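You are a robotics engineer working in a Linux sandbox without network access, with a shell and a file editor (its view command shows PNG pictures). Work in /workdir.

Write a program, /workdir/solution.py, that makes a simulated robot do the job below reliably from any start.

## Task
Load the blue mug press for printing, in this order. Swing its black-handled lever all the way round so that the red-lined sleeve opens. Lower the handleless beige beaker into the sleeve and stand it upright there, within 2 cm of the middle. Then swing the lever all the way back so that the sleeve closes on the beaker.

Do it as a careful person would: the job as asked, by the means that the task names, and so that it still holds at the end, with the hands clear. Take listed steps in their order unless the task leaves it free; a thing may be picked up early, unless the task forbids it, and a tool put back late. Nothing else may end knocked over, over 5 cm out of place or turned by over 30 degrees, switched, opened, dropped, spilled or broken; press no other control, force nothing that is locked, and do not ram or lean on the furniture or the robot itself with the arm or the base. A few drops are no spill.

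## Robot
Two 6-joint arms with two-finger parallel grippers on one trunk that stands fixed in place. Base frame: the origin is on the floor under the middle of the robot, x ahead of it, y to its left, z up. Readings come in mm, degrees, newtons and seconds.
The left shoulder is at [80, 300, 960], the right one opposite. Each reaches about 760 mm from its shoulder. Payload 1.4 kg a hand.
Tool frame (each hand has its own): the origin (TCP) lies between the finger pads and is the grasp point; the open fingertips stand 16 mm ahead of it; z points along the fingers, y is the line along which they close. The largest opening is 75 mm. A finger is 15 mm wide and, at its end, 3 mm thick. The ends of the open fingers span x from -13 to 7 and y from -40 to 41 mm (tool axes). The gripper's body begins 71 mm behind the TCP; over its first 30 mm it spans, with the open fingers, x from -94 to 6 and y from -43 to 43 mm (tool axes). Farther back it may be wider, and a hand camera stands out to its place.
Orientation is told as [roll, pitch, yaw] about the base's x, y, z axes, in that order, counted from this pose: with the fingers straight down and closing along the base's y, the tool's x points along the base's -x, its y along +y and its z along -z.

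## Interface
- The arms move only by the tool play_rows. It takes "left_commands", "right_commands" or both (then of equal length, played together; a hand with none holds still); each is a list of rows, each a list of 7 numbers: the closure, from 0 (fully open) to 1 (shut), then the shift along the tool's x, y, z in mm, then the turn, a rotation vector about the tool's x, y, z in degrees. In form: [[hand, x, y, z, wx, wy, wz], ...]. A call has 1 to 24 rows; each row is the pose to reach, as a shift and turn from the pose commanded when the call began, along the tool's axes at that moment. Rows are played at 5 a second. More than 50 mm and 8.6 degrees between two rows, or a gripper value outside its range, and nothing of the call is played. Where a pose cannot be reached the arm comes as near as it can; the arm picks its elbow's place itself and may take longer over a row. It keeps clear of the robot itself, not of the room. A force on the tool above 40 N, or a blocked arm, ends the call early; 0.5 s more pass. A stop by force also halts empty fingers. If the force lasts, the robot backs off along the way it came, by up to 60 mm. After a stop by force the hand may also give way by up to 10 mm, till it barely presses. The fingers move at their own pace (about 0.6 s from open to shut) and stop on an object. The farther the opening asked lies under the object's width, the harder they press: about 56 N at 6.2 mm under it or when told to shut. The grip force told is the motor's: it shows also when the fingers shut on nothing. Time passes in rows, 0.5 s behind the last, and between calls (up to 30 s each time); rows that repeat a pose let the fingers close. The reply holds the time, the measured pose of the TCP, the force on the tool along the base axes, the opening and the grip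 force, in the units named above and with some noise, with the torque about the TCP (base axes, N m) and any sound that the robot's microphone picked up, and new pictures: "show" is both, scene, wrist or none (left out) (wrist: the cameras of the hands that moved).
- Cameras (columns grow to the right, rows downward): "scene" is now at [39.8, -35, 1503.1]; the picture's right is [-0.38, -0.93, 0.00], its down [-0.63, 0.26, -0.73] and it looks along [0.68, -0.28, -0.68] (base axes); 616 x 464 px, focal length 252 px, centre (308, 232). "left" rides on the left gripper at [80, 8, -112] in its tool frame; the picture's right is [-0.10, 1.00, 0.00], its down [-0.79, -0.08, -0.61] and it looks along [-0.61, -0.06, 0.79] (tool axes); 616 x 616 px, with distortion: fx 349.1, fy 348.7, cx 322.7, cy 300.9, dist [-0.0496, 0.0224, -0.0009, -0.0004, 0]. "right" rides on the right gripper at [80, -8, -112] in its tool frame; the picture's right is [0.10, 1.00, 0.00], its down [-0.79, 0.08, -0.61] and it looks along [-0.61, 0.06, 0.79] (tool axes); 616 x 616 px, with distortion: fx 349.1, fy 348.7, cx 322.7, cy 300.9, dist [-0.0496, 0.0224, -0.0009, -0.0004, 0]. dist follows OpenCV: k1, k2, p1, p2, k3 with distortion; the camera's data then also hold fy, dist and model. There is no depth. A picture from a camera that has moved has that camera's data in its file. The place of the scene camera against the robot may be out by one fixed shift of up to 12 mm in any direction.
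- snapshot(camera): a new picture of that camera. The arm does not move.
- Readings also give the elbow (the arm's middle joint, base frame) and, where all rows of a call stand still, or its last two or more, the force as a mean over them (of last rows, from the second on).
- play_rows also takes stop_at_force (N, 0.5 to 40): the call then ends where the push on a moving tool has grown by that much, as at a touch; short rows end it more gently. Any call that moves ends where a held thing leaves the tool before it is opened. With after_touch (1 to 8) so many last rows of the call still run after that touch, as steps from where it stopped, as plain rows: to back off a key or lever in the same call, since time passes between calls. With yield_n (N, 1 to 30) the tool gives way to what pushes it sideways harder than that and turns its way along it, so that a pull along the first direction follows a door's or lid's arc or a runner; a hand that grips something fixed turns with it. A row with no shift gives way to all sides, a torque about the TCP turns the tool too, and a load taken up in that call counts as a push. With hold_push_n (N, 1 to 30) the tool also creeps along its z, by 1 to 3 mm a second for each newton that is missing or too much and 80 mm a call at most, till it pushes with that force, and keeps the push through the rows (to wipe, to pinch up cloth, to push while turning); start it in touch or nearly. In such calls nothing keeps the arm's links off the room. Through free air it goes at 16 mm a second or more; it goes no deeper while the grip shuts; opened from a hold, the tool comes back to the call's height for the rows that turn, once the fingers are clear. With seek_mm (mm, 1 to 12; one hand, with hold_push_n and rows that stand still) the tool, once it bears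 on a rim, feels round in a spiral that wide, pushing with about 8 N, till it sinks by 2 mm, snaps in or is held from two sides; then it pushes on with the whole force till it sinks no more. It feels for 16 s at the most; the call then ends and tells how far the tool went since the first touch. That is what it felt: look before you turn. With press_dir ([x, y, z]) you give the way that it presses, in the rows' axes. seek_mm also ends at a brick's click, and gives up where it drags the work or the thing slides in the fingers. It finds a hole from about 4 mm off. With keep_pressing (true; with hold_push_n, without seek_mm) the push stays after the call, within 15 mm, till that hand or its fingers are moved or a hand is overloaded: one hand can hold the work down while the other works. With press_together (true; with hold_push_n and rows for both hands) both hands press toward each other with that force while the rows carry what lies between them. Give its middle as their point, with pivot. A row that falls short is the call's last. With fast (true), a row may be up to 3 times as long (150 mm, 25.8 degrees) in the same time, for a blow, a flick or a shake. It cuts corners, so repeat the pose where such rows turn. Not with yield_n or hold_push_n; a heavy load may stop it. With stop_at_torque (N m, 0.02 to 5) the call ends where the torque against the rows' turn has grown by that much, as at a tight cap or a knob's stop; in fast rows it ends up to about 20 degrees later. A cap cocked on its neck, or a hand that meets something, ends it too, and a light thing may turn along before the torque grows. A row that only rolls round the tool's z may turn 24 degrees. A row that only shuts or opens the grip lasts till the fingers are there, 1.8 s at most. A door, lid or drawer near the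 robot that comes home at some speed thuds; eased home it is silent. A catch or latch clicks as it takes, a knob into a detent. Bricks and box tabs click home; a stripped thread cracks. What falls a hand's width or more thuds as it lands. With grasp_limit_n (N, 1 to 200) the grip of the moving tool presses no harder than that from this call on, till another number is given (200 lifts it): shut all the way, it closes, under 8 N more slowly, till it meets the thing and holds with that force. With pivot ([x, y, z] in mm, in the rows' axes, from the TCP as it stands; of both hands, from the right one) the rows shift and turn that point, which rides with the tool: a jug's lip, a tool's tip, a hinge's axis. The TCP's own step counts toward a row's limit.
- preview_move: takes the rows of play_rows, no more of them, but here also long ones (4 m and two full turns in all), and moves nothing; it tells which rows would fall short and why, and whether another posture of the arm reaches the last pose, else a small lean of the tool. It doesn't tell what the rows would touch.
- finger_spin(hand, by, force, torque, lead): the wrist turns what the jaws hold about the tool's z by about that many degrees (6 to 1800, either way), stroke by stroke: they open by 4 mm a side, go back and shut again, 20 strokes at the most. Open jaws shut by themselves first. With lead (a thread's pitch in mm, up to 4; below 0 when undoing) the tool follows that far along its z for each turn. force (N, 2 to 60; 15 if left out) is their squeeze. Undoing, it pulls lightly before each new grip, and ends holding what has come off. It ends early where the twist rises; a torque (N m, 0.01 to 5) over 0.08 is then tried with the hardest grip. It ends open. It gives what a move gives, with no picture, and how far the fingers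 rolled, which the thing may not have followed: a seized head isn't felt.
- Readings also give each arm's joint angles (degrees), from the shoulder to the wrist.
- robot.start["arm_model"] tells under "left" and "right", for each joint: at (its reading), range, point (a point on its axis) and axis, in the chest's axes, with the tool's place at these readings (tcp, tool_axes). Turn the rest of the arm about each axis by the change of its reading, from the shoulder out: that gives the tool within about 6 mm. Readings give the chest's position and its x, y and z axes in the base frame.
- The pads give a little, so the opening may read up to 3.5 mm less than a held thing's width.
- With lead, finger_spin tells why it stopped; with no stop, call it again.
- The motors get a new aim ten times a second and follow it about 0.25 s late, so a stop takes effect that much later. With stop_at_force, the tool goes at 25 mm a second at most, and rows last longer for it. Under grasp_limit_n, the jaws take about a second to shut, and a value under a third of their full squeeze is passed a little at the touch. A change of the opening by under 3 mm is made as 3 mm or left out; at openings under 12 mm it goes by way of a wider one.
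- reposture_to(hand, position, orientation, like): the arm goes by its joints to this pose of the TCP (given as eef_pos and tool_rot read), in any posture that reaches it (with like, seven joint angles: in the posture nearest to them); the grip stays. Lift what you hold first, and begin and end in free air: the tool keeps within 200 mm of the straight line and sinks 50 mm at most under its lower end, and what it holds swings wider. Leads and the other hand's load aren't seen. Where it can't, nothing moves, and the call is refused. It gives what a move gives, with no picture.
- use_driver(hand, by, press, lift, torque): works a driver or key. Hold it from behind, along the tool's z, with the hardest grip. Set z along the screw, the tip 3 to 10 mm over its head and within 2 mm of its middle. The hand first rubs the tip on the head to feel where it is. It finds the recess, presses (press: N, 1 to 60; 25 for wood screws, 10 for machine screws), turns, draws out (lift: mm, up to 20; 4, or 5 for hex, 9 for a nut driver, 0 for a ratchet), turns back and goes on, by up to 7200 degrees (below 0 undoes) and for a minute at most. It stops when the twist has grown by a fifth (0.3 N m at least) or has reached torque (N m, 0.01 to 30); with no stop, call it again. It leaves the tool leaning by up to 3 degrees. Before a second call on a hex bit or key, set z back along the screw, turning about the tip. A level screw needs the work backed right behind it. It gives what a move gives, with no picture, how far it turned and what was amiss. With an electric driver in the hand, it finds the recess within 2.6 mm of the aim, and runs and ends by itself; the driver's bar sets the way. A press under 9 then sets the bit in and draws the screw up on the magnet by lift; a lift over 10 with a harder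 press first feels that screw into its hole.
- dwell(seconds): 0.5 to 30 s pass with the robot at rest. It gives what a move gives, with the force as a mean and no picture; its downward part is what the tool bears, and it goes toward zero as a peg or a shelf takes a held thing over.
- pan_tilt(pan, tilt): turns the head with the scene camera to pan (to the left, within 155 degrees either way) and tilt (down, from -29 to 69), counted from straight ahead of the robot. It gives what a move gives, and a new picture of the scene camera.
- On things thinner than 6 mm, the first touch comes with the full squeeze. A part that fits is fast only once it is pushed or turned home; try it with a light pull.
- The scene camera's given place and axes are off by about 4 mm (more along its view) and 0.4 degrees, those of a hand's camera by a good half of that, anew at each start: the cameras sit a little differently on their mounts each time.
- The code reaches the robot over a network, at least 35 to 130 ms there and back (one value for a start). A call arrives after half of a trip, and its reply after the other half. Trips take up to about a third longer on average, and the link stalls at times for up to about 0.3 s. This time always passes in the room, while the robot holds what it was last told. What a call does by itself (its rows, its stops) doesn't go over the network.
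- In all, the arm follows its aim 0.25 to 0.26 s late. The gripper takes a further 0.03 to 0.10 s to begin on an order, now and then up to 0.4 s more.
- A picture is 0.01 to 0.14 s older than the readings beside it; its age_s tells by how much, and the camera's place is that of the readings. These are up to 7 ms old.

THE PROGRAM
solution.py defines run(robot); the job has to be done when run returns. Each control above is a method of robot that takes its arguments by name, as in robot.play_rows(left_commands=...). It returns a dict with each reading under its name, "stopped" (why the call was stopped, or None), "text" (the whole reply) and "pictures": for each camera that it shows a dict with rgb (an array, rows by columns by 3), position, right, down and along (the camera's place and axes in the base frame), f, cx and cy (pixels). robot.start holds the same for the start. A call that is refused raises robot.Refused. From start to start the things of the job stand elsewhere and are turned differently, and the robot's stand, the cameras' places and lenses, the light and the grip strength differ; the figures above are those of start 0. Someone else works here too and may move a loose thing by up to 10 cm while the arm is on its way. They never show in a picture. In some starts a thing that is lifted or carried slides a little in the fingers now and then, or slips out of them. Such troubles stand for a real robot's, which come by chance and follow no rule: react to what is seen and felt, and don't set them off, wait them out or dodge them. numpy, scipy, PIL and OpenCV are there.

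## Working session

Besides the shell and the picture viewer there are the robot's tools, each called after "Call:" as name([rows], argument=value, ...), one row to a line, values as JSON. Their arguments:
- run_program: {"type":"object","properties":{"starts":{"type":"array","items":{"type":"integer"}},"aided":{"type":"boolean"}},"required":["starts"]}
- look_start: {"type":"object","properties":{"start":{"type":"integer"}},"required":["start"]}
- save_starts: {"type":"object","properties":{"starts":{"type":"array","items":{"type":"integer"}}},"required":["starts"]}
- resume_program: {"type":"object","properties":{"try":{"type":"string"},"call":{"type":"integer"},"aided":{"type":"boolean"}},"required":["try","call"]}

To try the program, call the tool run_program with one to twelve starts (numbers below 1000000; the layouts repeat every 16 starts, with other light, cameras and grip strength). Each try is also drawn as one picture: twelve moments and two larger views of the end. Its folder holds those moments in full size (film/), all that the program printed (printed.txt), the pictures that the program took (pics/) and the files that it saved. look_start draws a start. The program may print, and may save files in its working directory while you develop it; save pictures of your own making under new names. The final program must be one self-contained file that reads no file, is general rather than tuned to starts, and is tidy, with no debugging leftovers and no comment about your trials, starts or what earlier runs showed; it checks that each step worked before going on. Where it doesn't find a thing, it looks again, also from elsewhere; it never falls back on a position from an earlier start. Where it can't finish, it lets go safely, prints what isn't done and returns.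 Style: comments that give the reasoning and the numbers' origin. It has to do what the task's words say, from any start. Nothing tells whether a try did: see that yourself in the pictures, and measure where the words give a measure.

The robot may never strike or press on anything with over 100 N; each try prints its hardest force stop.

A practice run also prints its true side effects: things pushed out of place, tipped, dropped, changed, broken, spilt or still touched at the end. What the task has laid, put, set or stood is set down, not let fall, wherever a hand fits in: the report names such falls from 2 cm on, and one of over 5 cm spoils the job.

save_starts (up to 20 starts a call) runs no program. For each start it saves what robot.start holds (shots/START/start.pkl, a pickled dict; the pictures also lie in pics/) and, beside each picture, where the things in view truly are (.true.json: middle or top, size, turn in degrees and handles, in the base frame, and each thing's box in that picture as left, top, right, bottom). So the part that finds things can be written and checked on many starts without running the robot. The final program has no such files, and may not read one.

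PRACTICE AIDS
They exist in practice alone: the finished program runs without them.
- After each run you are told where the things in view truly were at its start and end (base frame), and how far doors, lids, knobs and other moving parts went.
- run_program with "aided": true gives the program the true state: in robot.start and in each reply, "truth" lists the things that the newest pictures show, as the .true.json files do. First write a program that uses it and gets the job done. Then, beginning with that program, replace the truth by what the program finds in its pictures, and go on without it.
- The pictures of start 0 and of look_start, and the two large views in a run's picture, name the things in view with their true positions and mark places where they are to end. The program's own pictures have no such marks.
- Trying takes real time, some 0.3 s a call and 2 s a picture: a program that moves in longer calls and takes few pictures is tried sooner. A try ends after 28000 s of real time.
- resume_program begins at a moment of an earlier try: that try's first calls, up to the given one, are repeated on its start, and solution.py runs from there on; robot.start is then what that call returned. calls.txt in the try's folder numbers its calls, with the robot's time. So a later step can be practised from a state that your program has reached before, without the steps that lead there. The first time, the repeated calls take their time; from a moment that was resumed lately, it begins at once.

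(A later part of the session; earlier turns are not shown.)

Call:
run_program(starts=[1,2,3,5,6,7], aided=true)

```text
start 1: the program crashed; ended at 59 s after 36 calls; force stops 0; side effects: bisque ware is still touched; picture: runs/008_start1/film.png
truly, at the start (base frame, mm): mug press clamp middle [528.0, -42.0, 974.0], turned to 58.0 degrees (shut 0.0, open 58.0); bisque beaker middle [560.0, -301.0, 933.0], turned 76.0 degrees; mug press cradle top [598.0, -50.0, 904.0], turned -90.0 degrees; hardboard place mat middle [513.0, 230.0, 886.0], turned -87.0 degrees; hardboard place mat middle [513.0, 230.0, 882.0], turned -90.0 degrees; heat press heat dial middle [599.0, 415.0, 922.0], turned to 0.0 degrees (shut 0.0, open 180.0); screen bench fourth unit top drawer middle [617.0, 357.0, 741.0], slid to 0.0 (shut 0.0, open 380.0); mug with transfer middle [668.0, -297.0, 927.0], turned -90.0 degrees; transfer card middle [678.0, 230.0, 883.0], turned -93.0 degrees; transfer card middle [678.0, 230.0, 881.0], turned -90.0 degrees; heat press power switch middle [631.0, 430.0, 1015.0], turned to -24.0 degrees (shut -24.0, open 24.0); mug press jaw middle [573.0, -46.0, 949.0], turned to -0.0 degrees (shut 0.0, open 14.0); screen bench fourth unit second drawer middle [617.0, 357.0, 595.0], slid to 0.0 (shut 0.0, open 380.0); mug press middle [633.0, -50.0, 960.0], turned -90.0 degrees; heat press middle [698.0, 575.0, 947.0], turned -90.0 degrees; screen bench fifth unit door middle [449.0, -212.0, 466.0], turned to 0.0 degrees (shut 0.0, open 95.0)
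truly, at the end (base frame, mm): mug press clamp middle [510.0, 37.0, 974.0], turned to -0.0 degrees (shut 0.0, open 58.0); bisque beaker middle [557.0, -301.0, 934.0], turned 82.0 degrees; mug press cradle top [598.0, -50.0, 904.0], turned -90.0 degrees; mug with transfer middle [668.0, -297.0, 927.0], turned -90.0 degrees; mug press power switch middle [706.0, -110.0, 1055.0], turned to -24.0 degrees (shut -24.0, open 24.0); mug press middle [633.0, -50.0, 960.0], turned -90.0 degrees; hardboard place mat middle [513.0, 230.0, 886.0], turned -87.0 degrees; hardboard place mat middle [513.0, 230.0, 882.0], turned -90.0 degrees; heat press power switch middle [631.0, 430.0, 1015.0], turned to -24.0 degrees (shut -24.0, open 24.0); heat press heat dial middle [599.0, 415.0, 922.0], turned to 0.0 degrees (shut 0.0, open 180.0); mug press jaw middle [530.0, -4.0, 949.0], turned to -0.0 degrees (shut 0.0, open 14.0); transfer card middle [678.0, 230.0, 883.0], turned -93.0 degrees; transfer card middle [678.0, 230.0, 881.0], turned -90.0 degrees; heat press hot plate middle [683.0, 620.0, 1117.0], slid to -0.0 (shut 0.0, open 14.0); heat press middle [698.0, 575.0, 947.0], turned -90.0 degrees
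truly, parts that move: mug press clamp turns from 0 (shut) to 58 (open) degrees: 58 at the start, -0 to 58 on the way, -0 at the end; heat press heat dial turns from 0 (shut) to 180 (open) degrees: 0 at the start, 0 to 0 on the way, 0 at the end; screen bench fourth unit top drawer slides from 0 (shut) to 380 (open) mm: 0 at the start, 0 to 0 on the way, 0 at the end; heat press power switch turns from -24 (shut) to 24 (open) degrees: -24 at the start, -24 to -24 on the way, -24 at the end; mug press jaw turns from 0 (shut) to 14 (open) degrees: -0 at the start, -0 to -0 on the way, -0 at the end; screen bench fourth unit second drawer slides from 0 (shut) to 380 (open) mm: 0 at the start, 0 to 0 on the way, 0 at the end; screen bench fifth unit door turns from 0 (shut) to 95 (open) degrees: 0 at the start, 0 to 0 on the way, 0 at the end; heat press hot plate slides from 0 (shut) to 14 (open) mm: -0 at the start, -0 to -0 on the way, -0 at the end
r [ 1.  -1.6  2.1 -2.3 -3.5  2.7] new [-0.1 -0.1 -0.2 -0.3 -2.1  0.4] sd [0.5 0.5 0.5 3.  2.2 2.5]
      pink 0.084
   beaker 106 113 foot [ -39.2 -251.2    2. ] lean 0.6 x [-0.   0.2 -1.   2.4 -0.4]
      TRUE mug press clamp [510.0, 37.0, 974.0] None -0.0
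      TRUE bisque beaker [560.0, -301.0, 933.0] 0 None
   right t 50.6 n 2 at [ -37.8 -286.2  135.3] lag [ 0.   0.4  0.3 -4.4 -0.5  1.4] F [-4.3, -0.1, -0.5] [0.0, 0.07, 0.03] w 28.4 0.0  
   right t 52.5 n 6 at [ -32.9 -285.9  106.8] lag [ 0.1 -0.7  0.3  1.1 -0.4  6.2] F [0.2, -0.6, 1.5] [0.02, 0.05, 0.05] w 28.4 0.1  
   right t 53.5 n 2 at [ -35.4 -286.3  103.3] lag [-0.1 -1.1  0.   2.9 -0.9  6.6] F [1.2, -0.4, 2.0] [0.0, -0.01, 0.1] w 28.4 0.1  
   right t 54.6 n 2 at [ -36.6 -286.7  101.3] lag [-0.1 -1.1 -0.2  4.  -1.5  5.7] F [2.9, -0.5, 1.2] [-0.02, 0.11, 0.01] w 28.4 0.1  
   look right 23/35 err [ 1.3 -1.6  2.5 -1.5  2.2  3.8] new [ 0.3 -0.1  0.3  0.6  3.5  1.6] sd [0.5 0.5 0.5 3.2 2.4 2.6]
      pink 0.08
   beaker 119 144 foot [ -39.  -251.7    2.7] lean 0.8 x [ 0.  -0.2 -1.3 -0.3  0.1]
      TRUE mug press clamp [510.0, 37.0, 974.0] None -0.0
      TRUE bisque beaker [560.0, -301.0, 933.0] 0 None
   pinch miss [ 0.1 -0.1  0.3 -1.9  0.3  1.2]
   right t 56.3 n 2 at [ -37.5 -285.4  100.9] lag [-0.1 -1.1 -0.2  5.  -0.5  4.1] F [0.1, 0.2, -0.8] [-0.05, -0.02, -0.03] w 28.4 0.1  
   right t 57.4 n 2 at [ -37.5 -286.2  100.8] lag [-0.  -1.  -0.2  5.8 -0.5  2.7] F [4.9, 0.5, 0.6] [0.02, 0.03, -0.05] w 28.4 0.2  
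   right t 59.4 n 4 at [ -37.6 -285.3  101.6] lag [ 0.1 -1.1  0.   5.8  0.4  3.5] F [3.4, -0.4, 1.4] [0.03, 0.11, -0.01] w 12.6 59.9  
Traceback (most recent call last):
  File "solution.py", line 1029, in run
    job.load_beaker()
    ~~~~~~~~~~~~~~~^^
  File "solution.py", line 1018, in load_beaker
    if self.take_beaker(arm, tilt) and self.carry(arm, goal, tilt) and goal is IN_SLEEVE:
                                       ~~~~~~~~~~^^^^^^^^^^^^^^^^^
  File "solution.py", line 995, in carry
    (shifted(over, -40 * UP), 3, 10), (pose(over[:3, :3], goal + 12 * UP), 2.5, 8)]
     ~~~~~~~^^^^^^^^^^^^^^^^
  File "solution.py", line 39, in shifted
    return pose(frame[:3, :3], frame[:3, 3] + shift)
                ~~~~~^^^^^^^^
TypeError: 'NoneType' object is not subscriptable

start 2: the program ran to its end; ended at 122 s after 85 calls; force stops 0; side effects: none; picture: runs/008_start2/film.png
truly, at the start (base frame, mm): mug press clamp middle [528.0, 58.0, 974.0], turned to 58.0 degrees (shut 0.0, open 58.0); bisque beaker middle [462.0, -243.0, 933.0], turned 117.0 degrees; mug press cradle top [598.0, 50.0, 904.0], turned -90.0 degrees; hardboard place mat middle [513.0, 330.0, 886.0], turned -87.0 degrees; hardboard place mat middle [513.0, 330.0, 882.0], turned -90.0 degrees; transfer card middle [678.0, 330.0, 883.0], turned -93.0 degrees; transfer card middle [678.0, 330.0, 881.0], turned -90.0 degrees; screen bench fourth unit top drawer middle [617.0, 457.0, 741.0], slid to 0.0 (shut 0.0, open 380.0); mug press jaw middle [573.0, 54.0, 949.0], turned to -0.0 degrees (shut 0.0, open 14.0); mug with transfer middle [668.0, -197.0, 927.0], turned -90.0 degrees; mug press middle [633.0, 50.0, 960.0], turned -90.0 degrees; screen bench fourth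 unit second drawer middle [617.0, 457.0, 595.0], slid to 0.0 (shut 0.0, open 380.0)
truly, at the end (base frame, mm): mug press clamp middle [528.0, 58.0, 974.0], turned to 57.8 degrees (shut 0.0, open 58.0); bisque beaker middle [606.0, 48.0, 958.0], turned 163.0 degrees; hardboard place mat middle [513.0, 330.0, 886.0], turned -87.0 degrees; hardboard place mat middle [513.0, 330.0, 882.0], turned -90.0 degrees; heat press heat dial middle [599.0, 515.0, 922.0], turned to 0.0 degrees (shut 0.0, open 180.0); transfer card middle [678.0, 330.0, 883.0], turned -93.0 degrees; transfer card middle [678.0, 330.0, 881.0], turned -90.0 degrees; mug press jaw middle [568.0, 55.0, 949.0], turned to 5.1 degrees (shut 0.0, open 14.0); mug with transfer middle [668.0, -197.0, 927.0], turned -90.0 degrees
truly, parts that move: mug press clamp turns from 0 (shut) to 58 (open) degrees: 58 at the start, -0 to 58 on the way, 57.8 at the end; screen bench fourth unit top drawer slides from 0 (shut) to 380 (open) mm: 0 at the start, 0 to 0 on the way, 0 at the end; mug press jaw turns from 0 (shut) to 14 (open) degrees: -0 at the start, -0 to 5.5 on the way, 5.1 at the end; screen bench fourth unit second drawer slides from 0 (shut) to 380 (open) mm: 0 at the start, 0 to 0 on the way, 0 at the end; heat press heat dial turns from 0 (shut) to 180 (open) degrees: 0 at the start, 0 to 0 on the way, 0 at the end; mug press power switch turns from -24 (shut) to 24 (open) degrees: -24 at the start, -24 to -24 on the way, -24 at the end; heat press power switch turns from -24 (shut) to 24 (open) degrees: -24 at the start, -24 to -24 on the way, -24 at the end
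w 52.4 0.1  
   look left 113/135 err [  0.5   1.4  -0.3   6.5  11.8 -11.2] new [-0.   0.  -0.2 -0.7 -1.5 -0.4] sd [0.2 0.3 0.2 1.  0.9 1. ]
lever seen 58.0
      TRUE mug press clamp [510.0, 137.0, 974.0] None 0.0
      TRUE bisque beaker [606.0, 48.0, 958.0] 0 None
   left t 100.1 n 6 at [-123.3   92.   116.6] lag [ 0.1  0.5  0.  -3.2  0.2 -2.6] F [-4.4, 0.7, -0.6] [0.02, 0.05, 0.05] w 52.4 0.0  
   left t 101.1 n 2 at [-120.1   91.1  119. ] lag [ 0.2  0.7  0.1 -3.2 -0.3 -2.6] F [-3.6, 0.7, -1.2] [0.02, 0.03, 0.06] w 52.4 0.1  
   left t 104.7 n 4 at [-119.4   91.7  119.6] lag [ 0.2  0.5  0.2 -2.5  0.3 -2. ] F [-2.7, 1.9, -0.4] [-0.11, -0.12, -0.03] w 20.4 17.0  
   left t 109.5 n 21 at [-89.1 -13.4 119.1] lag [ 1.6  0.6  0.9 -4.8 11.7 -0.2] F [-6.5, 7.7, -0.4] [-0.16, 0.08, -0.21] w 20.8 18.3  
   left t 110.4 n 2 at [-84.7 -17.2 119. ] lag [ 2.1  0.8  0.7 -5.2 11.7 -0.3] F [-7.6, 7.8, -0.7] [-0.3, -0.09, -0.16] w 20.8 18.3  
      past 6 is -0.4
   left t 111.4 n 2 at [-84.9 -16.  118.6] lag [  3.7   2.2   0.9 -10.2  16.4  -1. ] F [-12.3, 12.8, 0.8] [-0.31, -0.06, -0.22] w 20.8 18.5  
      past 9 is -0.2
   left t 112.5 n 3 at [-83.3 -17.6 118.7] lag [ 1.2 -0.5  2.   3.   5.9 -0.4] F [3.9, -3.8, 1.6] [0.15, 0.06, 0.19] w 20.8 16.8  
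   left t 114.1 n 4 at [-83.8 -21.2 117.3] lag [ 0.6  0.2  0.7  2.5  2.2 -1.8] F [1.1, -2.1, 0.7] [0.04, -0.04, 0.08] w 51.6 0.1  
   left t 115.5 n 4 at [-138.8  -29.8  155. ] lag [ 0.  -0.  -0.2  2.1 -0.9 -5.1] F [0.8, -0.5, 0.1] [-0.06, -0.04, 0.04] w 51.6 0.1  
   look left 114/116 err [  1.1   1.   -0.    7.9  10.9 -11.6] new [ 0.  -0.   0.1  0.5 -0.6 -0.5] sd [0.2 0.3 0.2 1.1 0.9 1. ]
lever seen 0.0
      TRUE mug press clamp [528.0, 58.0, 974.0] None 57.8
      TRUE bisque beaker [606.0, 48.0, 958.0] 0 None
   left t 118.3 n 8 at [-135.3   53.4  232.2] lag [-0.2 -0.6  0.2 -0.4 -0.4  3.1] F [0.1, -0.4, 0.3] [0.02, -0.02, 0.08] w 51.6 0.1  
   look left 112/125 err [ 0.5  1.2  0.1  6.5 11.8 -6.4] new [-0.1  0.  -0.1 -0.4 -0.5  0. ] sd [0.2 0.2 0.2 0.8 0.8 0.8]
      pink 0.093
   beaker 68 77 foot [ 6.7 -0.5 26.8] lean 1.8 x [-1.1 -1.5  2.8  0.3  3. ]
      TRUE mug press clamp [528.0, 58.0, 974.0] None 57.8
      TRUE bisque beaker [606.0, 48.0, 958.0] 0 None
stands True
   left t 121.1 n 10 at [-283.5  322.6  216.9] lag [ 0.   0.4  0.1 -0.1 -0.3 -1.7] F [2.5, 0.4, 3.5] [-0.02, 0.04, 0.06] w 51.6 0.0  
      TRUE mug press clamp [528.0, 58.0, 974.0] None 57.8
      TRUE bisque beaker [606.0, 48.0, 958.0] 0 None
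Done

start 3: the program ran to its end; ended at 119 s after 76 calls; force stops 0; side effects: none; picture: runs/008_start3/film.png
truly, at the start (base frame, mm): mug press clamp middle [528.0, 8.0, 974.0], turned to 58.0 degrees (shut 0.0, open 58.0); bisque beaker middle [451.0, -224.0, 933.0], turned -79.0 degrees; mug press cradle top [598.0, 0.0, 904.0], turned -90.0 degrees; hardboard place mat middle [513.0, 280.0, 886.0], turned -87.0 degrees; hardboard place mat middle [513.0, 280.0, 882.0], turned -90.0 degrees; heat press heat dial middle [599.0, 465.0, 922.0], turned to 0.0 degrees (shut 0.0, open 180.0); transfer card middle [678.0, 280.0, 883.0], turned -93.0 degrees; transfer card middle [678.0, 280.0, 881.0], turned -90.0 degrees; screen bench fourth unit top drawer middle [617.0, 407.0, 741.0], slid to 0.0 (shut 0.0, open 380.0); heat press power switch middle [631.0, 480.0, 1015.0], turned to -24.0 degrees (shut -24.0, open 24.0); mug press jaw middle [573.0, 4.0, 949.0], turned to -0.0 degrees (shut 0.0, open 14.0); mug with transfer middle [668.0, -247.0, 927.0], turned -90.0 degrees; screen bench fourth unit second drawer middle [617.0, 407.0, 595.0], slid to 0.0 (shut 0.0, open 380.0); mug press middle [633.0, 0.0, 960.0], turned -90.0 degrees; heat press middle [698.0, 625.0, 947.0], turned -90.0 degrees
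truly, at the end (base frame, mm): mug press clamp middle [528.0, 8.0, 974.0], turned to 57.9 degrees (shut 0.0, open 58.0); bisque beaker middle [605.0, 2.0, 959.0], turned -79.0 degrees; hardboard place mat middle [513.0, 280.0, 886.0], turned -87.0 degrees; hardboard place mat middle [513.0, 280.0, 882.0], turned -90.0 degrees; heat press heat dial middle [599.0, 465.0, 922.0], turned to 0.0 degrees (shut 0.0, open 180.0); mug with transfer middle [668.0, -247.0, 927.0], turned -90.0 degrees; transfer card middle [678.0, 280.0, 883.0], turned -93.0 degrees; transfer card middle [678.0, 280.0, 881.0], turned -90.0 degrees
truly, parts that move: mug press clamp turns from 0 (shut) to 58 (open) degrees: 58 at the start, -0 to 58 on the way, 57.9 at the end; heat press heat dial turns from 0 (shut) to 180 (open) degrees: 0 at the start, 0 to 0 on the way, 0 at the end; screen bench fourth unit top drawer slides from 0 (shut) to 380 (open) mm: 0 at the start, 0 to 0 on the way, 0 at the end; heat press power switch turns from -24 (shut) to 24 (open) degrees: -24 at the start, -24 to -24 on the way, -24 at the end; mug press jaw turns from 0 (shut) to 14 (open) degrees: -0 at the start, -0 to 1.9 on the way, 1.8 at the end; screen bench fourth unit second drawer slides from 0 (shut) to 380 (open) mm: 0 at the start, 0 to 0 on the way, 0 at the end; mug press power switch turns from -24 (shut) to 24 (open) degrees: -24 at the start, -24 to -24 on the way, -24 at the end
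 None 0.0
      TRUE bisque beaker [600.0, 3.0, 958.0] 0 None
   left t 94.8 n 6 at [-167.5  112.5  158.1] lag [ 0.2  0.6 -0.2  0.3 -1.  -2. ] F [5.8, -2.6, 2.3] [0.05, 0.05, -0.01] w 52.2 0.1  
   look left 119/136 err [ 1.3 -0.4 -1.  -2.5  5.9 -0.2] new [-0.   0.1 -0.2 -0.9 -1.1 -0.1] sd [0.2 0.2 0.2 0.9 0.9 0.9]
lever seen 58.0
      TRUE mug press clamp [510.0, 87.0, 974.0] None 0.0
      TRUE bisque beaker [600.0, 3.0, 958.0] 0 None
   left t 97.3 n 6 at [-123.8   92.4  116.3] lag [ 0.2  0.7 -0.  -3.3  1.7 -2.8] F [-4.7, 2.0, -1.0] [0.02, 0.09, 0.02] w 52.2 0.1  
   left t 98.3 n 2 at [-121.    90.2  119.3] lag [ 0.   0.6  0.  -3.8  1.3 -2.6] F [-3.5, 2.5, -0.4] [-0.02, 0.06, -0.01] w 52.2 0.1  
   left t 101.9 n 4 at [-120.6   90.2  119.1] lag [-0.   0.7  0.  -3.4  1.2 -2.8] F [-2.8, 1.0, -0.3] [-0.03, -0.06, 0.03] w 20.8 15.3  
   left t 106.8 n 21 at [-85.2 -20.5 119.5] lag [ 0.4  0.3  0.2 -0.9  4.6  0.4] F [0.1, -0.4, 0.4] [0.18, -0.02, 0.11] w 21.4 15.6  
   left t 107.8 n 2 at [-85.  -20.1 118.6] lag [ 1.6  1.4 -0.1 -5.4  8.9 -0.5] F [-6.7, 7.8, -0.1] [-0.34, -0.07, -0.16] w 21.8 15.8  
      past 6 is -1.3
   left t 108.8 n 2 at [-84.2 -20.  119.2] lag [ 1.2 -0.   1.5  0.4  5.   0.1] F [3.1, -3.8, 3.0] [0.06, 0.05, 0.13] w 21.4 15.1  
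   left t 110.4 n 4 at [-83.9 -23.7 115.5] lag [ 0.5  0.2  0.4  0.7  1.2 -3.6] F [3.4, -3.6, 1.9] [0.04, 0.02, 0.06] w 52.5 0.0  
   left t 111.9 n 4 at [-138.5  -30.3  154.9] lag [ 0.3  0.5 -0.3  2.3 -1.3 -5.2] F [3.1, -3.3, 0.2] [-0.05, -0.02, -0.06] w 52.5 0.1  
   look left 112/115 err [ 1.6  0.1 -0.7 -1.1  3.7 -2.7] new [ 0.1 -0.   0.1  0.7 -0.1 -0.7] sd [0.2 0.3 0.2 1.2 0.9 1.1]
lever seen 0.0
      TRUE mug press clamp [528.0, 8.0, 974.0] None 57.9
      TRUE bisque beaker [605.0, 2.0, 959.0] 2 None
   left t 114.7 n 8 at [-132.8   62.   231.8] lag [-0.4 -0.4  0.3 -1.6 -1.3  2.2] F [-0.3, -0.9, -0.6] [-0.02, -0.04, 0.04] w 52.5 0.0  
   look left 108/121 err [ 0.8 -0.5 -1.2 -1.1  4.4  1. ] new [-0.1  0.  -0.1 -0.3 -0.7 -0.1] sd [0.2 0.2 0.2 0.8 0.9 0.9]
      pink 0.089
   beaker 59 76 foot [ 6.5  2.6 27.4] lean 1.1 x [-1.2 -0.2  5.   3.6  3.1]
      TRUE mug press clamp [528.0, 8.0, 974.0] None 57.9
      TRUE bisque beaker [605.0, 2.0, 959.0] 2 None
stands True
   left t 117.8 n 11 at [-283.2  369.3  222.4] lag [-0.1  0.2  0.2  0.5 -0.1  0. ] F [0.9, -1.1, 2.3] [0.01, 0.05, 0.04] w 52.5 0.0  
      TRUE mug press clamp [528.0, 8.0, 974.0] None 57.9
      TRUE bisque beaker [605.0, 2.0, 959.0] 2 None
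Done

start 5: the program ran to its end; ended at 120 s after 81 calls; force stops 0; side effects: none; picture: runs/008_start5/film.png
truly, at the start (base frame, mm): mug press clamp middle [578.0, 158.0, 974.0], turned to 58.0 degrees (shut 0.0, open 58.0); bisque beaker middle [560.0, -136.0, 933.0], turned 95.0 degrees; hardboard place mat middle [563.0, 430.0, 886.0], turned -87.0 degrees; hardboard place mat middle [563.0, 430.0, 882.0], turned -90.0 degrees; mug press jaw middle [623.0, 154.0, 949.0], turned to -0.0 degrees (shut 0.0, open 14.0); transfer card middle [728.0, 430.0, 883.0], turned -93.0 degrees; transfer card middle [728.0, 430.0, 881.0], turned -90.0 degrees; mug press middle [683.0, 150.0, 960.0], turned -90.0 degrees; mug with transfer middle [718.0, -97.0, 927.0], turned -90.0 degrees; screen bench fourth unit top drawer middle [667.0, 557.0, 741.0], slid to 0.0 (shut 0.0, open 380.0); heat press heat dial middle [649.0, 615.0, 922.0], turned to 0.0 degrees (shut 0.0, open 180.0)
truly, at the end (base frame, mm): mug press clamp middle [578.0, 158.0, 974.0], turned to 57.9 degrees (shut 0.0, open 58.0); bisque beaker middle [656.0, 152.0, 958.0], turned 120.0 degrees; hardboard place mat middle [563.0, 430.0, 886.0], turned -87.0 degrees; hardboard place mat middle [563.0, 430.0, 882.0], turned -90.0 degrees; mug press jaw middle [620.0, 154.0, 949.0], turned to 2.6 degrees (shut 0.0, open 14.0)
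truly, parts that move: mug press clamp turns from 0 (shut) to 58 (open) degrees: 58 at the start, -0 to 58 on the way, 57.9 at the end; mug press jaw turns from 0 (shut) to 14 (open) degrees: -0 at the start, -0 to 2.7 on the way, 2.6 at the end; screen bench fourth unit top drawer slides from 0 (shut) to 380 (open) mm: 0 at the start, 0 to 0 on the way, 0 at the end; heat press heat dial turns from 0 (shut) to 180 (open) degrees: 0 at the start, 0 to 0 on the way, 0 at the end; mug press power switch turns from -24 (shut) to 24 (open) degrees: -24 at the start, -24 to -24 on the way, -24 at the end; heat press power switch turns from -24 (shut) to 24 (open) degrees: -24 at the start, -24 to -24 on the way, -24 at the end
0] 0 None
   left t 95.2 n 6 at [-117.4   93.2  121.3] lag [-0.6 -1.2  0.8  2.1 -0.6  2.3] F [-3.7, -0.3, 0.1] [-0.03, 0.07, 0.05] w 51.8 0.1  
   left t 96.2 n 2 at [-116.8   94.2  122.5] lag [-0.9 -2.1  0.9  4.8 -0.2  5.9] F [-4.0, -0.3, -0.9] [-0.01, -0.03, 0.01] w 51.8 0.1  
   left t 97.2 n 2 at [-117.    93.8  122.2] lag [-0.9 -2.7  0.9  6.8 -0.2  8.4] F [-1.2, -1.1, 1.0] [-0.01, -0.01, 0.08] w 51.8 0.0  
   left t 98.2 n 2 at [-118.1   94.3  120.1] lag [-0.8 -2.8  0.9  7.7  0.3  8.8] F [0.1, -0.7, 0.8] [-0.06, -0.03, 0.07] w 51.8 0.0  
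   left t 101.7 n 4 at [-119.7   94.2  117.8] lag [-0.6 -2.2  0.7  6.2  0.2  6.5] F [-1.0, -1.5, 0.7] [0.04, -0.03, 0.09] w 22.1 14.0  
   left t 106.8 n 22 at [-82.9 -16.6 117.6] lag [ 0.8 -0.1  1.3  1.4  8.5 -1.5] F [-5.0, 3.3, -0.4] [0.17, 0.11, 0.16] w 21.4 17.1  
   left t 107.8 n 2 at [-80.8 -17.5 117.2] lag [ 1.6  0.5  1.3 -1.3 11.4 -2.1] F [-8.0, 5.0, 0.9] [-0.24, -0.14, -0.17] w 21.4 17.1  
      past 6 is -2.0
   left t 108.8 n 2 at [-80.5 -16.3 116.4] lag [ 3.1  1.6  2.  -5.9 16.2 -3. ] F [-9.6, 6.9, -0.5] [-0.25, -0.16, -0.14] w 21.4 15.9  
      past 9 is -1.9
   left t 110.0 n 3 at [-79.3 -16.8 117. ] lag [ 1.5 -0.4  2.9  4.4  8.9 -2.1] F [2.4, -2.0, 1.2] [0.09, 0.07, 0.16] w 21.1 15.3  
   left t 111.6 n 4 at [-76.8 -22.8 119. ] lag [ 0.2 -0.8  1.1  6.8  2.9  0.1] F [2.9, -2.5, 0.2] [0.04, 0.04, 0.09] w 52.1 0.0  
   left t 113.0 n 4 at [-130.8  -29.9  164.8] lag [-0.7 -2.4  0.7  9.9 -0.7  4.9] F [3.3, -2.0, 0.1] [-0.04, -0.06, -0.01] w 52.1 0.1  
   look left 113/116 err [ 5.5  1.5 -2.4 -2.1  4.6 -6.8] new [ 0.1 -0.1  0.1  0.  -0.2 -0.4] sd [0.3 0.3 0.3 1.2 1.  1.1]
lever seen 0.0
      TRUE mug press clamp [578.0, 158.0, 974.0] None 57.9
      TRUE bisque beaker [656.0, 152.0, 958.0] 0 None
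   left t 115.8 n 7 at [-136.9   35.1  237. ] lag [-0.5 -2.6  0.9  3.   0.9  8.1] F [-0.9, -0.4, 0.6] [0.01, -0.04, 0.07] w 52.1 0.1  
   look left 120/128 err [ 3.2 -0.1 -4.5 -3.4  3.4 -4.2] new [-0.1 -0.  -0.1 -0.3 -0.3  0.2] sd [0.2 0.2 0.2 0.8 0.8 0.8]
      pink 0.091
   beaker 66 76 foot [ 6.9  3.2 26.6] lean 1.5 x [-0.3 -1.5  3.7  2.9  2.8]
      TRUE mug press clamp [578.0, 158.0, 974.0] None 57.9
      TRUE bisque beaker [656.0, 152.0, 958.0] 0 None
stands True
   left t 118.6 n 9 at [-327.   222.1  215.3] lag [-0.3 -1.7  0.7  3.1 -1.  -3.1] F [2.8, 0.3, 3.2] [0.0, 0.02, 0.05] w 52.1 0.1  
      TRUE mug press clamp [578.0, 158.0, 974.0] None 57.9
      TRUE bisque beaker [656.0, 152.0, 958.0] 0 None
Done

start 6: the program ran to its end; ended at 132 s after 85 calls; force stops 0; side effects: none; picture: runs/008_start6/film.png
truly, at the start (base frame, mm): mug press clamp middle [528.0, 58.0, 974.0], turned to 58.0 degrees (shut 0.0, open 58.0); bisque beaker middle [548.0, -207.0, 933.0], turned 11.0 degrees; mug press cradle top [598.0, 50.0, 904.0], turned -90.0 degrees; hardboard place mat middle [513.0, 330.0, 886.0], turned -87.0 degrees; hardboard place mat middle [513.0, 330.0, 882.0], turned -90.0 degrees; transfer card middle [678.0, 330.0, 883.0], turned -93.0 degrees; heat press heat dial middle [599.0, 515.0, 922.0], turned to 0.0 degrees (shut 0.0, open 180.0); mug with transfer middle [668.0, -197.0, 927.0], turned -90.0 degrees; screen bench fourth unit top drawer middle [617.0, 457.0, 741.0], slid to 0.0 (shut 0.0, open 380.0); mug press jaw middle [573.0, 54.0, 949.0], turned to -0.0 degrees (shut 0.0, open 14.0); mug press middle [633.0, 50.0, 960.0], turned -90.0 degrees; screen bench fourth unit second drawer middle [617.0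, 457.0, 595.0], slid to 0.0 (shut 0.0, open 380.0)
truly, at the end (base frame, mm): mug press clamp middle [528.0, 58.0, 974.0], turned to 57.9 degrees (shut 0.0, open 58.0); bisque beaker middle [605.0, 48.0, 959.0], turned 11.0 degrees; hardboard place mat middle [513.0, 330.0, 886.0], turned -87.0 degrees; hardboard place mat middle [513.0, 330.0, 882.0], turned -90.0 degrees; heat press heat dial middle [599.0, 515.0, 922.0], turned to 0.0 degrees (shut 0.0, open 180.0); transfer card middle [678.0, 330.0, 883.0], turned -93.0 degrees; transfer card middle [678.0, 330.0, 881.0], turned -90.0 degrees; mug press jaw middle [570.0, 55.0, 949.0], turned to 3.1 degrees (shut 0.0, open 14.0); mug with transfer middle [668.0, -197.0, 927.0], turned -90.0 degrees
truly, parts that move: mug press clamp turns from 0 (shut) to 58 (open) degrees: 58 at the start, -0 to 58 on the way, 57.9 at the end; heat press heat dial turns from 0 (shut) to 180 (open) degrees: 0 at the start, 0 to 0 on the way, 0 at the end; screen bench fourth unit top drawer slides from 0 (shut) to 380 (open) mm: 0 at the start, 0 to 0 on the way, 0 at the end; mug press jaw turns from 0 (shut) to 14 (open) degrees: -0 at the start, -0 to 3.3 on the way, 3.1 at the end; screen bench fourth unit second drawer slides from 0 (shut) to 380 (open) mm: 0 at the start, 0 to 0 on the way, 0 at the end; mug press power switch turns from -24 (shut) to 24 (open) degrees: -24 at the start, -24 to -24 on the way, -24 at the end; heat press power switch turns from -24 (shut) to 24 (open) degrees: -24 at the start, -24 to -24 on the way, -24 at the end
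9, 3.9] [0.0, 0.11, 0.1] w 51.5 0.0  
   look left 106/134 err [-0.5  1.1 -0.2 -6.2  6.4 -7.7] new [-0.   0.1 -0.2 -0.9 -1.3 -0.1] sd [0.2 0.3 0.2 1.  0.9 1.1]
lever seen 57.6
      TRUE mug press clamp [510.0, 137.0, 974.0] None 0.0
      TRUE bisque beaker [603.0, 48.0, 958.0] 0 None
   left t 109.1 n 6 at [-124.5   92.2  116.5] lag [ 0.4  0.8  0.3 -4.1  1.6 -2.7] F [-3.1, 1.0, -1.3] [0.01, 0.03, 0.03] w 51.5 0.0  
   left t 110.1 n 2 at [-119.5   90.4  118.7] lag [ 0.2  0.8  0.3 -3.3  1.3 -3. ] F [-3.4, 1.0, -1.1] [0.03, 0.1, 0.03] w 51.5 0.0  
   left t 113.7 n 4 at [-118.7   90.   119.5] lag [ 0.2  0.7  0.2 -2.5  0.9 -2.2] F [-2.3, 1.1, -0.7] [-0.05, -0.11, 0.04] w 20.7 11.8  
   left t 118.5 n 21 at [-88.1 -15.5 119.6] lag [ 1.1  0.5  0.6 -3.7  9.7  0.5] F [-5.9, 6.2, 0.4] [-0.22, -0.09, -0.04] w 21.2 14.4  
   left t 119.5 n 2 at [-83.6 -19.3 119.4] lag [ 1.5  0.6  0.5 -4.   9.7  0.3] F [-6.1, 6.9, -0.1] [-0.23, -0.06, -0.14] w 21.2 14.5  
      past 6 is -1.6
   left t 120.5 n 2 at [-82.8 -17.8 119.2] lag [ 3.   1.7  0.5 -8.1 14.8  0.1] F [-7.1, 6.4, 0.9] [-0.36, -0.1, -0.14] w 21.2 13.9  
      past 9 is -1.5
   left t 121.7 n 3 at [-82.  -19.3 119.3] lag [ 0.9 -0.8  1.9  2.2  5.9  0.3] F [3.8, -4.3, 1.9] [0.11, 0.06, 0.19] w 20.9 13.3  
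   left t 124.1 n 4 at [-81.5 -17.9 119.3] lag [ 1.  -0.8  2.1  2.7  7.3  0.3] F [0.5, 0.7, 0.0] [0.01, 0.0, -0.01] w 52.0 0.1  
   left t 125.5 n 4 at [-137.9  -31.4  158.3] lag [-0.3  0.3 -0.2  2.9 -2.5 -1.8] F [4.4, -3.0, 1.7] [0.0, -0.01, -0.05] w 52.0 0.0  
   look left 111/118 err [ 0.1  0.6 -0.1 -3.9  6.4 -9.4] new [ 0.  -0.  -0.   0.2  0.3 -0.7] sd [0.2 0.3 0.2 1.1 0.9 1. ]
lever seen -0.0
      TRUE mug press clamp [528.0, 58.0, 974.0] None 57.9
      TRUE bisque beaker [605.0, 48.0, 959.0] 2 None
   left t 128.4 n 8 at [-135.8   54.   233.4] lag [-0.2 -0.7  0.5 -1.1 -0.8  4.3] F [2.0, -1.7, 3.1] [0.02, 0.07, 0.04] w 52.0 0.1  
   look left 112/123 err [-0.3  1.   0.4 -6.5  7.  -5.1] new [-0.1  0.  -0.2 -0.1  0.1 -0.4] sd [0.2 0.2 0.2 0.9 0.9 1. ]
      pink 0.09
   beaker 66 76 foot [ 5.5 -1.1 28.4] lean 1.2 x [-1.1 -0.6  3.4  0.4  3.9]
      TRUE mug press clamp [528.0, 58.0, 974.0] None 57.9
      TRUE bisque beaker [605.0, 48.0, 959.0] 2 None
stands True
   left t 131.3 n 10 at [-284.5  317.5  218.9] lag [ 0.   0.4  0.3  0.8 -0.2  1.1] F [2.7, -0.7, 2.7] [-0.05, 0.05, 0.08] w 52.0 0.1  
      TRUE mug press clamp [528.0, 58.0, 974.0] None 57.9
      TRUE bisque beaker [605.0, 48.0, 959.0] 2 None
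Done

start 7: the program ran to its end; ended at 119 s after 82 calls; force stops 0; side effects: none; picture: runs/008_start7/film.png
truly, at the start (base frame, mm): mug press clamp middle [578.0, 158.0, 974.0], turned to 58.0 degrees (shut 0.0, open 58.0); bisque beaker middle [572.0, -141.0, 933.0], turned -2.0 degrees; mug press cradle top [648.0, 150.0, 904.0], turned -90.0 degrees; hardboard place mat middle [563.0, 430.0, 886.0], turned -87.0 degrees; hardboard place mat middle [563.0, 430.0, 882.0], turned -90.0 degrees; mug press jaw middle [623.0, 154.0, 949.0], turned to -0.0 degrees (shut 0.0, open 14.0); transfer card middle [728.0, 430.0, 883.0], turned -93.0 degrees; transfer card middle [728.0, 430.0, 881.0], turned -90.0 degrees; mug press middle [683.0, 150.0, 960.0], turned -90.0 degrees; mug with transfer middle [718.0, -97.0, 927.0], turned -90.0 degrees; screen bench fourth unit top drawer middle [667.0, 557.0, 741.0], slid to 0.0 (shut 0.0, open 380.0)
truly, at the end (base frame, mm): mug press clamp middle [578.0, 158.0, 974.0], turned to 57.9 degrees (shut 0.0, open 58.0); bisque beaker middle [657.0, 149.0, 959.0], turned 31.0 degrees; hardboard place mat middle [563.0, 430.0, 886.0], turned -87.0 degrees; hardboard place mat middle [563.0, 430.0, 882.0], turned -90.0 degrees; mug press jaw middle [621.0, 154.0, 949.0], turned to 1.9 degrees (shut 0.0, open 14.0); heat press heat dial middle [649.0, 615.0, 922.0], turned to 0.0 degrees (shut 0.0, open 180.0)
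truly, parts that move: mug press clamp turns from 0 (shut) to 58 (open) degrees: 58 at the start, -0 to 58 on the way, 57.9 at the end; mug press jaw turns from 0 (shut) to 14 (open) degrees: -0 at the start, -0 to 2.1 on the way, 1.9 at the end; screen bench fourth unit top drawer slides from 0 (shut) to 380 (open) mm: 0 at the start, 0 to 0 on the way, 0 at the end; mug press power switch turns from -24 (shut) to 24 (open) degrees: -24 at the start, -24 to -24 on the way, -24 at the end; heat press heat dial turns from 0 (shut) to 180 (open) degrees: 0 at the start, 0 to 0 on the way, 0 at the end
.0, 958.0] 0 None
   left t 95.4 n 6 at [-124.3   92.9  117.4] lag [-0.   0.7  0.  -4.6 -1.1 -1.7] F [-4.3, -0.5, -1.8] [0.01, 0.07, 0.05] w 51.6 0.0  
   left t 96.4 n 2 at [-117.9   93.2  121.7] lag [-0.2  0.3  0.2 -3.1 -1.8  0.9] F [-1.1, -0.5, 1.1] [0.03, 0.09, -0.03] w 51.6 0.0  
   left t 97.4 n 2 at [-117.9   94.4  121.8] lag [ 0.  -0.1  0.  -1.8 -1.1  3.2] F [-1.0, -0.3, 1.0] [0.01, 0.06, 0.03] w 51.6 0.0  
   left t 98.4 n 2 at [-117.5   94.2  121.1] lag [ 0.1 -0.3 -0.1 -0.1 -0.9  4.7] F [-2.3, 0.2, 0.4] [0.0, -0.02, -0.01] w 51.6 0.1  
   left t 101.8 n 4 at [-117.4   94.1  120.3] lag [ 0.1 -0.3 -0.1 -0.  -1.   3.9] F [-2.0, -1.0, 0.4] [0.06, -0.07, 0.03] w 21.9 13.5  
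   left t 106.7 n 21 at [-88.2 -15.6 120.3] lag [ 1.1  0.   1.3 -4.1  9.5  1.1] F [-5.7, 4.6, -1.2] [-0.09, -0.06, 0.04] w 21.3 17.8  
   left t 107.7 n 2 at [-83.8 -19.1 119.9] lag [ 1.3  0.5  0.7 -4.4  9.8  0.7] F [-6.0, 4.9, 0.3] [-0.19, -0.07, -0.18] w 21.3 18.1  
      past 6 is -1.4
   left t 108.7 n 2 at [-83.4 -18.2 119.5] lag [ 2.4  1.7  1.4 -8.9 14.3  0.1] F [-8.9, 6.3, 0.9] [-0.24, -0.15, -0.16] w 21.3 17.8  
      past 9 is -1.5
   left t 109.9 n 3 at [-82.  -19.1 120. ] lag [ 0.6 -0.6  1.8  2.1  6.1  0.9] F [3.6, -3.2, 1.6] [0.09, 0.1, 0.23] w 21.1 16.4  
   left t 111.5 n 4 at [-83.5 -22.1 116.3] lag [ 0.3 -0.1  0.7  0.8  3.  -2.8] F [2.1, -1.0, -0.3] [-0.02, -0.02, 0.06] w 52.1 0.1  
   left t 112.9 n 4 at [-135.1  -28.6  158.6] lag [ 0.   0.  -0.1  5.7  0.4 -1.5] F [3.2, -3.1, 1.4] [0.0, -0.01, -0.05] w 52.1 0.0  
   look left 116/121 err [-1.7  1.6  1.6  3.8 14.9 -1.6] new [ 0.1 -0.   0.1  0.7 -0.3  0.1] sd [0.2 0.3 0.2 1.1 0.9 1. ]
lever seen 0.0
      TRUE mug press clamp [578.0, 158.0, 974.0] None 57.9
      TRUE bisque beaker [657.0, 149.0, 959.0] 2 None
   left t 115.4 n 7 at [-139.8   32.4  231.9] lag [-0.  -0.6  0.1  0.  -0.3  2.7] F [-4.6, 1.1, -3.4] [-0.02, -0.04, 0.04] w 52.1 0.0  
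   look left 121/130 err [-1.8  2.6  3.1 -1.6 12.7  2.8] new [-0.1 -0.1 -0.1 -0.1 -0.2  0.3] sd [0.2 0.2 0.2 0.8 0.8 0.8]
      pink 0.096
   beaker 68 76 foot [ 7.  -0.3 26.9] lean 1.8 x [-1.6 -1.   4.6  1.2  3.7]
      TRUE mug press clamp [578.0, 158.0, 974.0] None 57.9
      TRUE bisque beaker [657.0, 149.0, 959.0] 2 None
stands True
   left t 118.1 n 9 at [-328.4  219.7  217.1] lag [0.2 0.4 0.1 1.  0.9 2.1] F [1.8, 0.0, 2.8] [-0.03, 0.02, 0.0] w 52.1 0.0  
      TRUE mug press clamp [578.0, 158.0, 974.0] None 57.9
      TRUE bisque beaker [657.0, 149.0, 959.0] 2 None
Done
```

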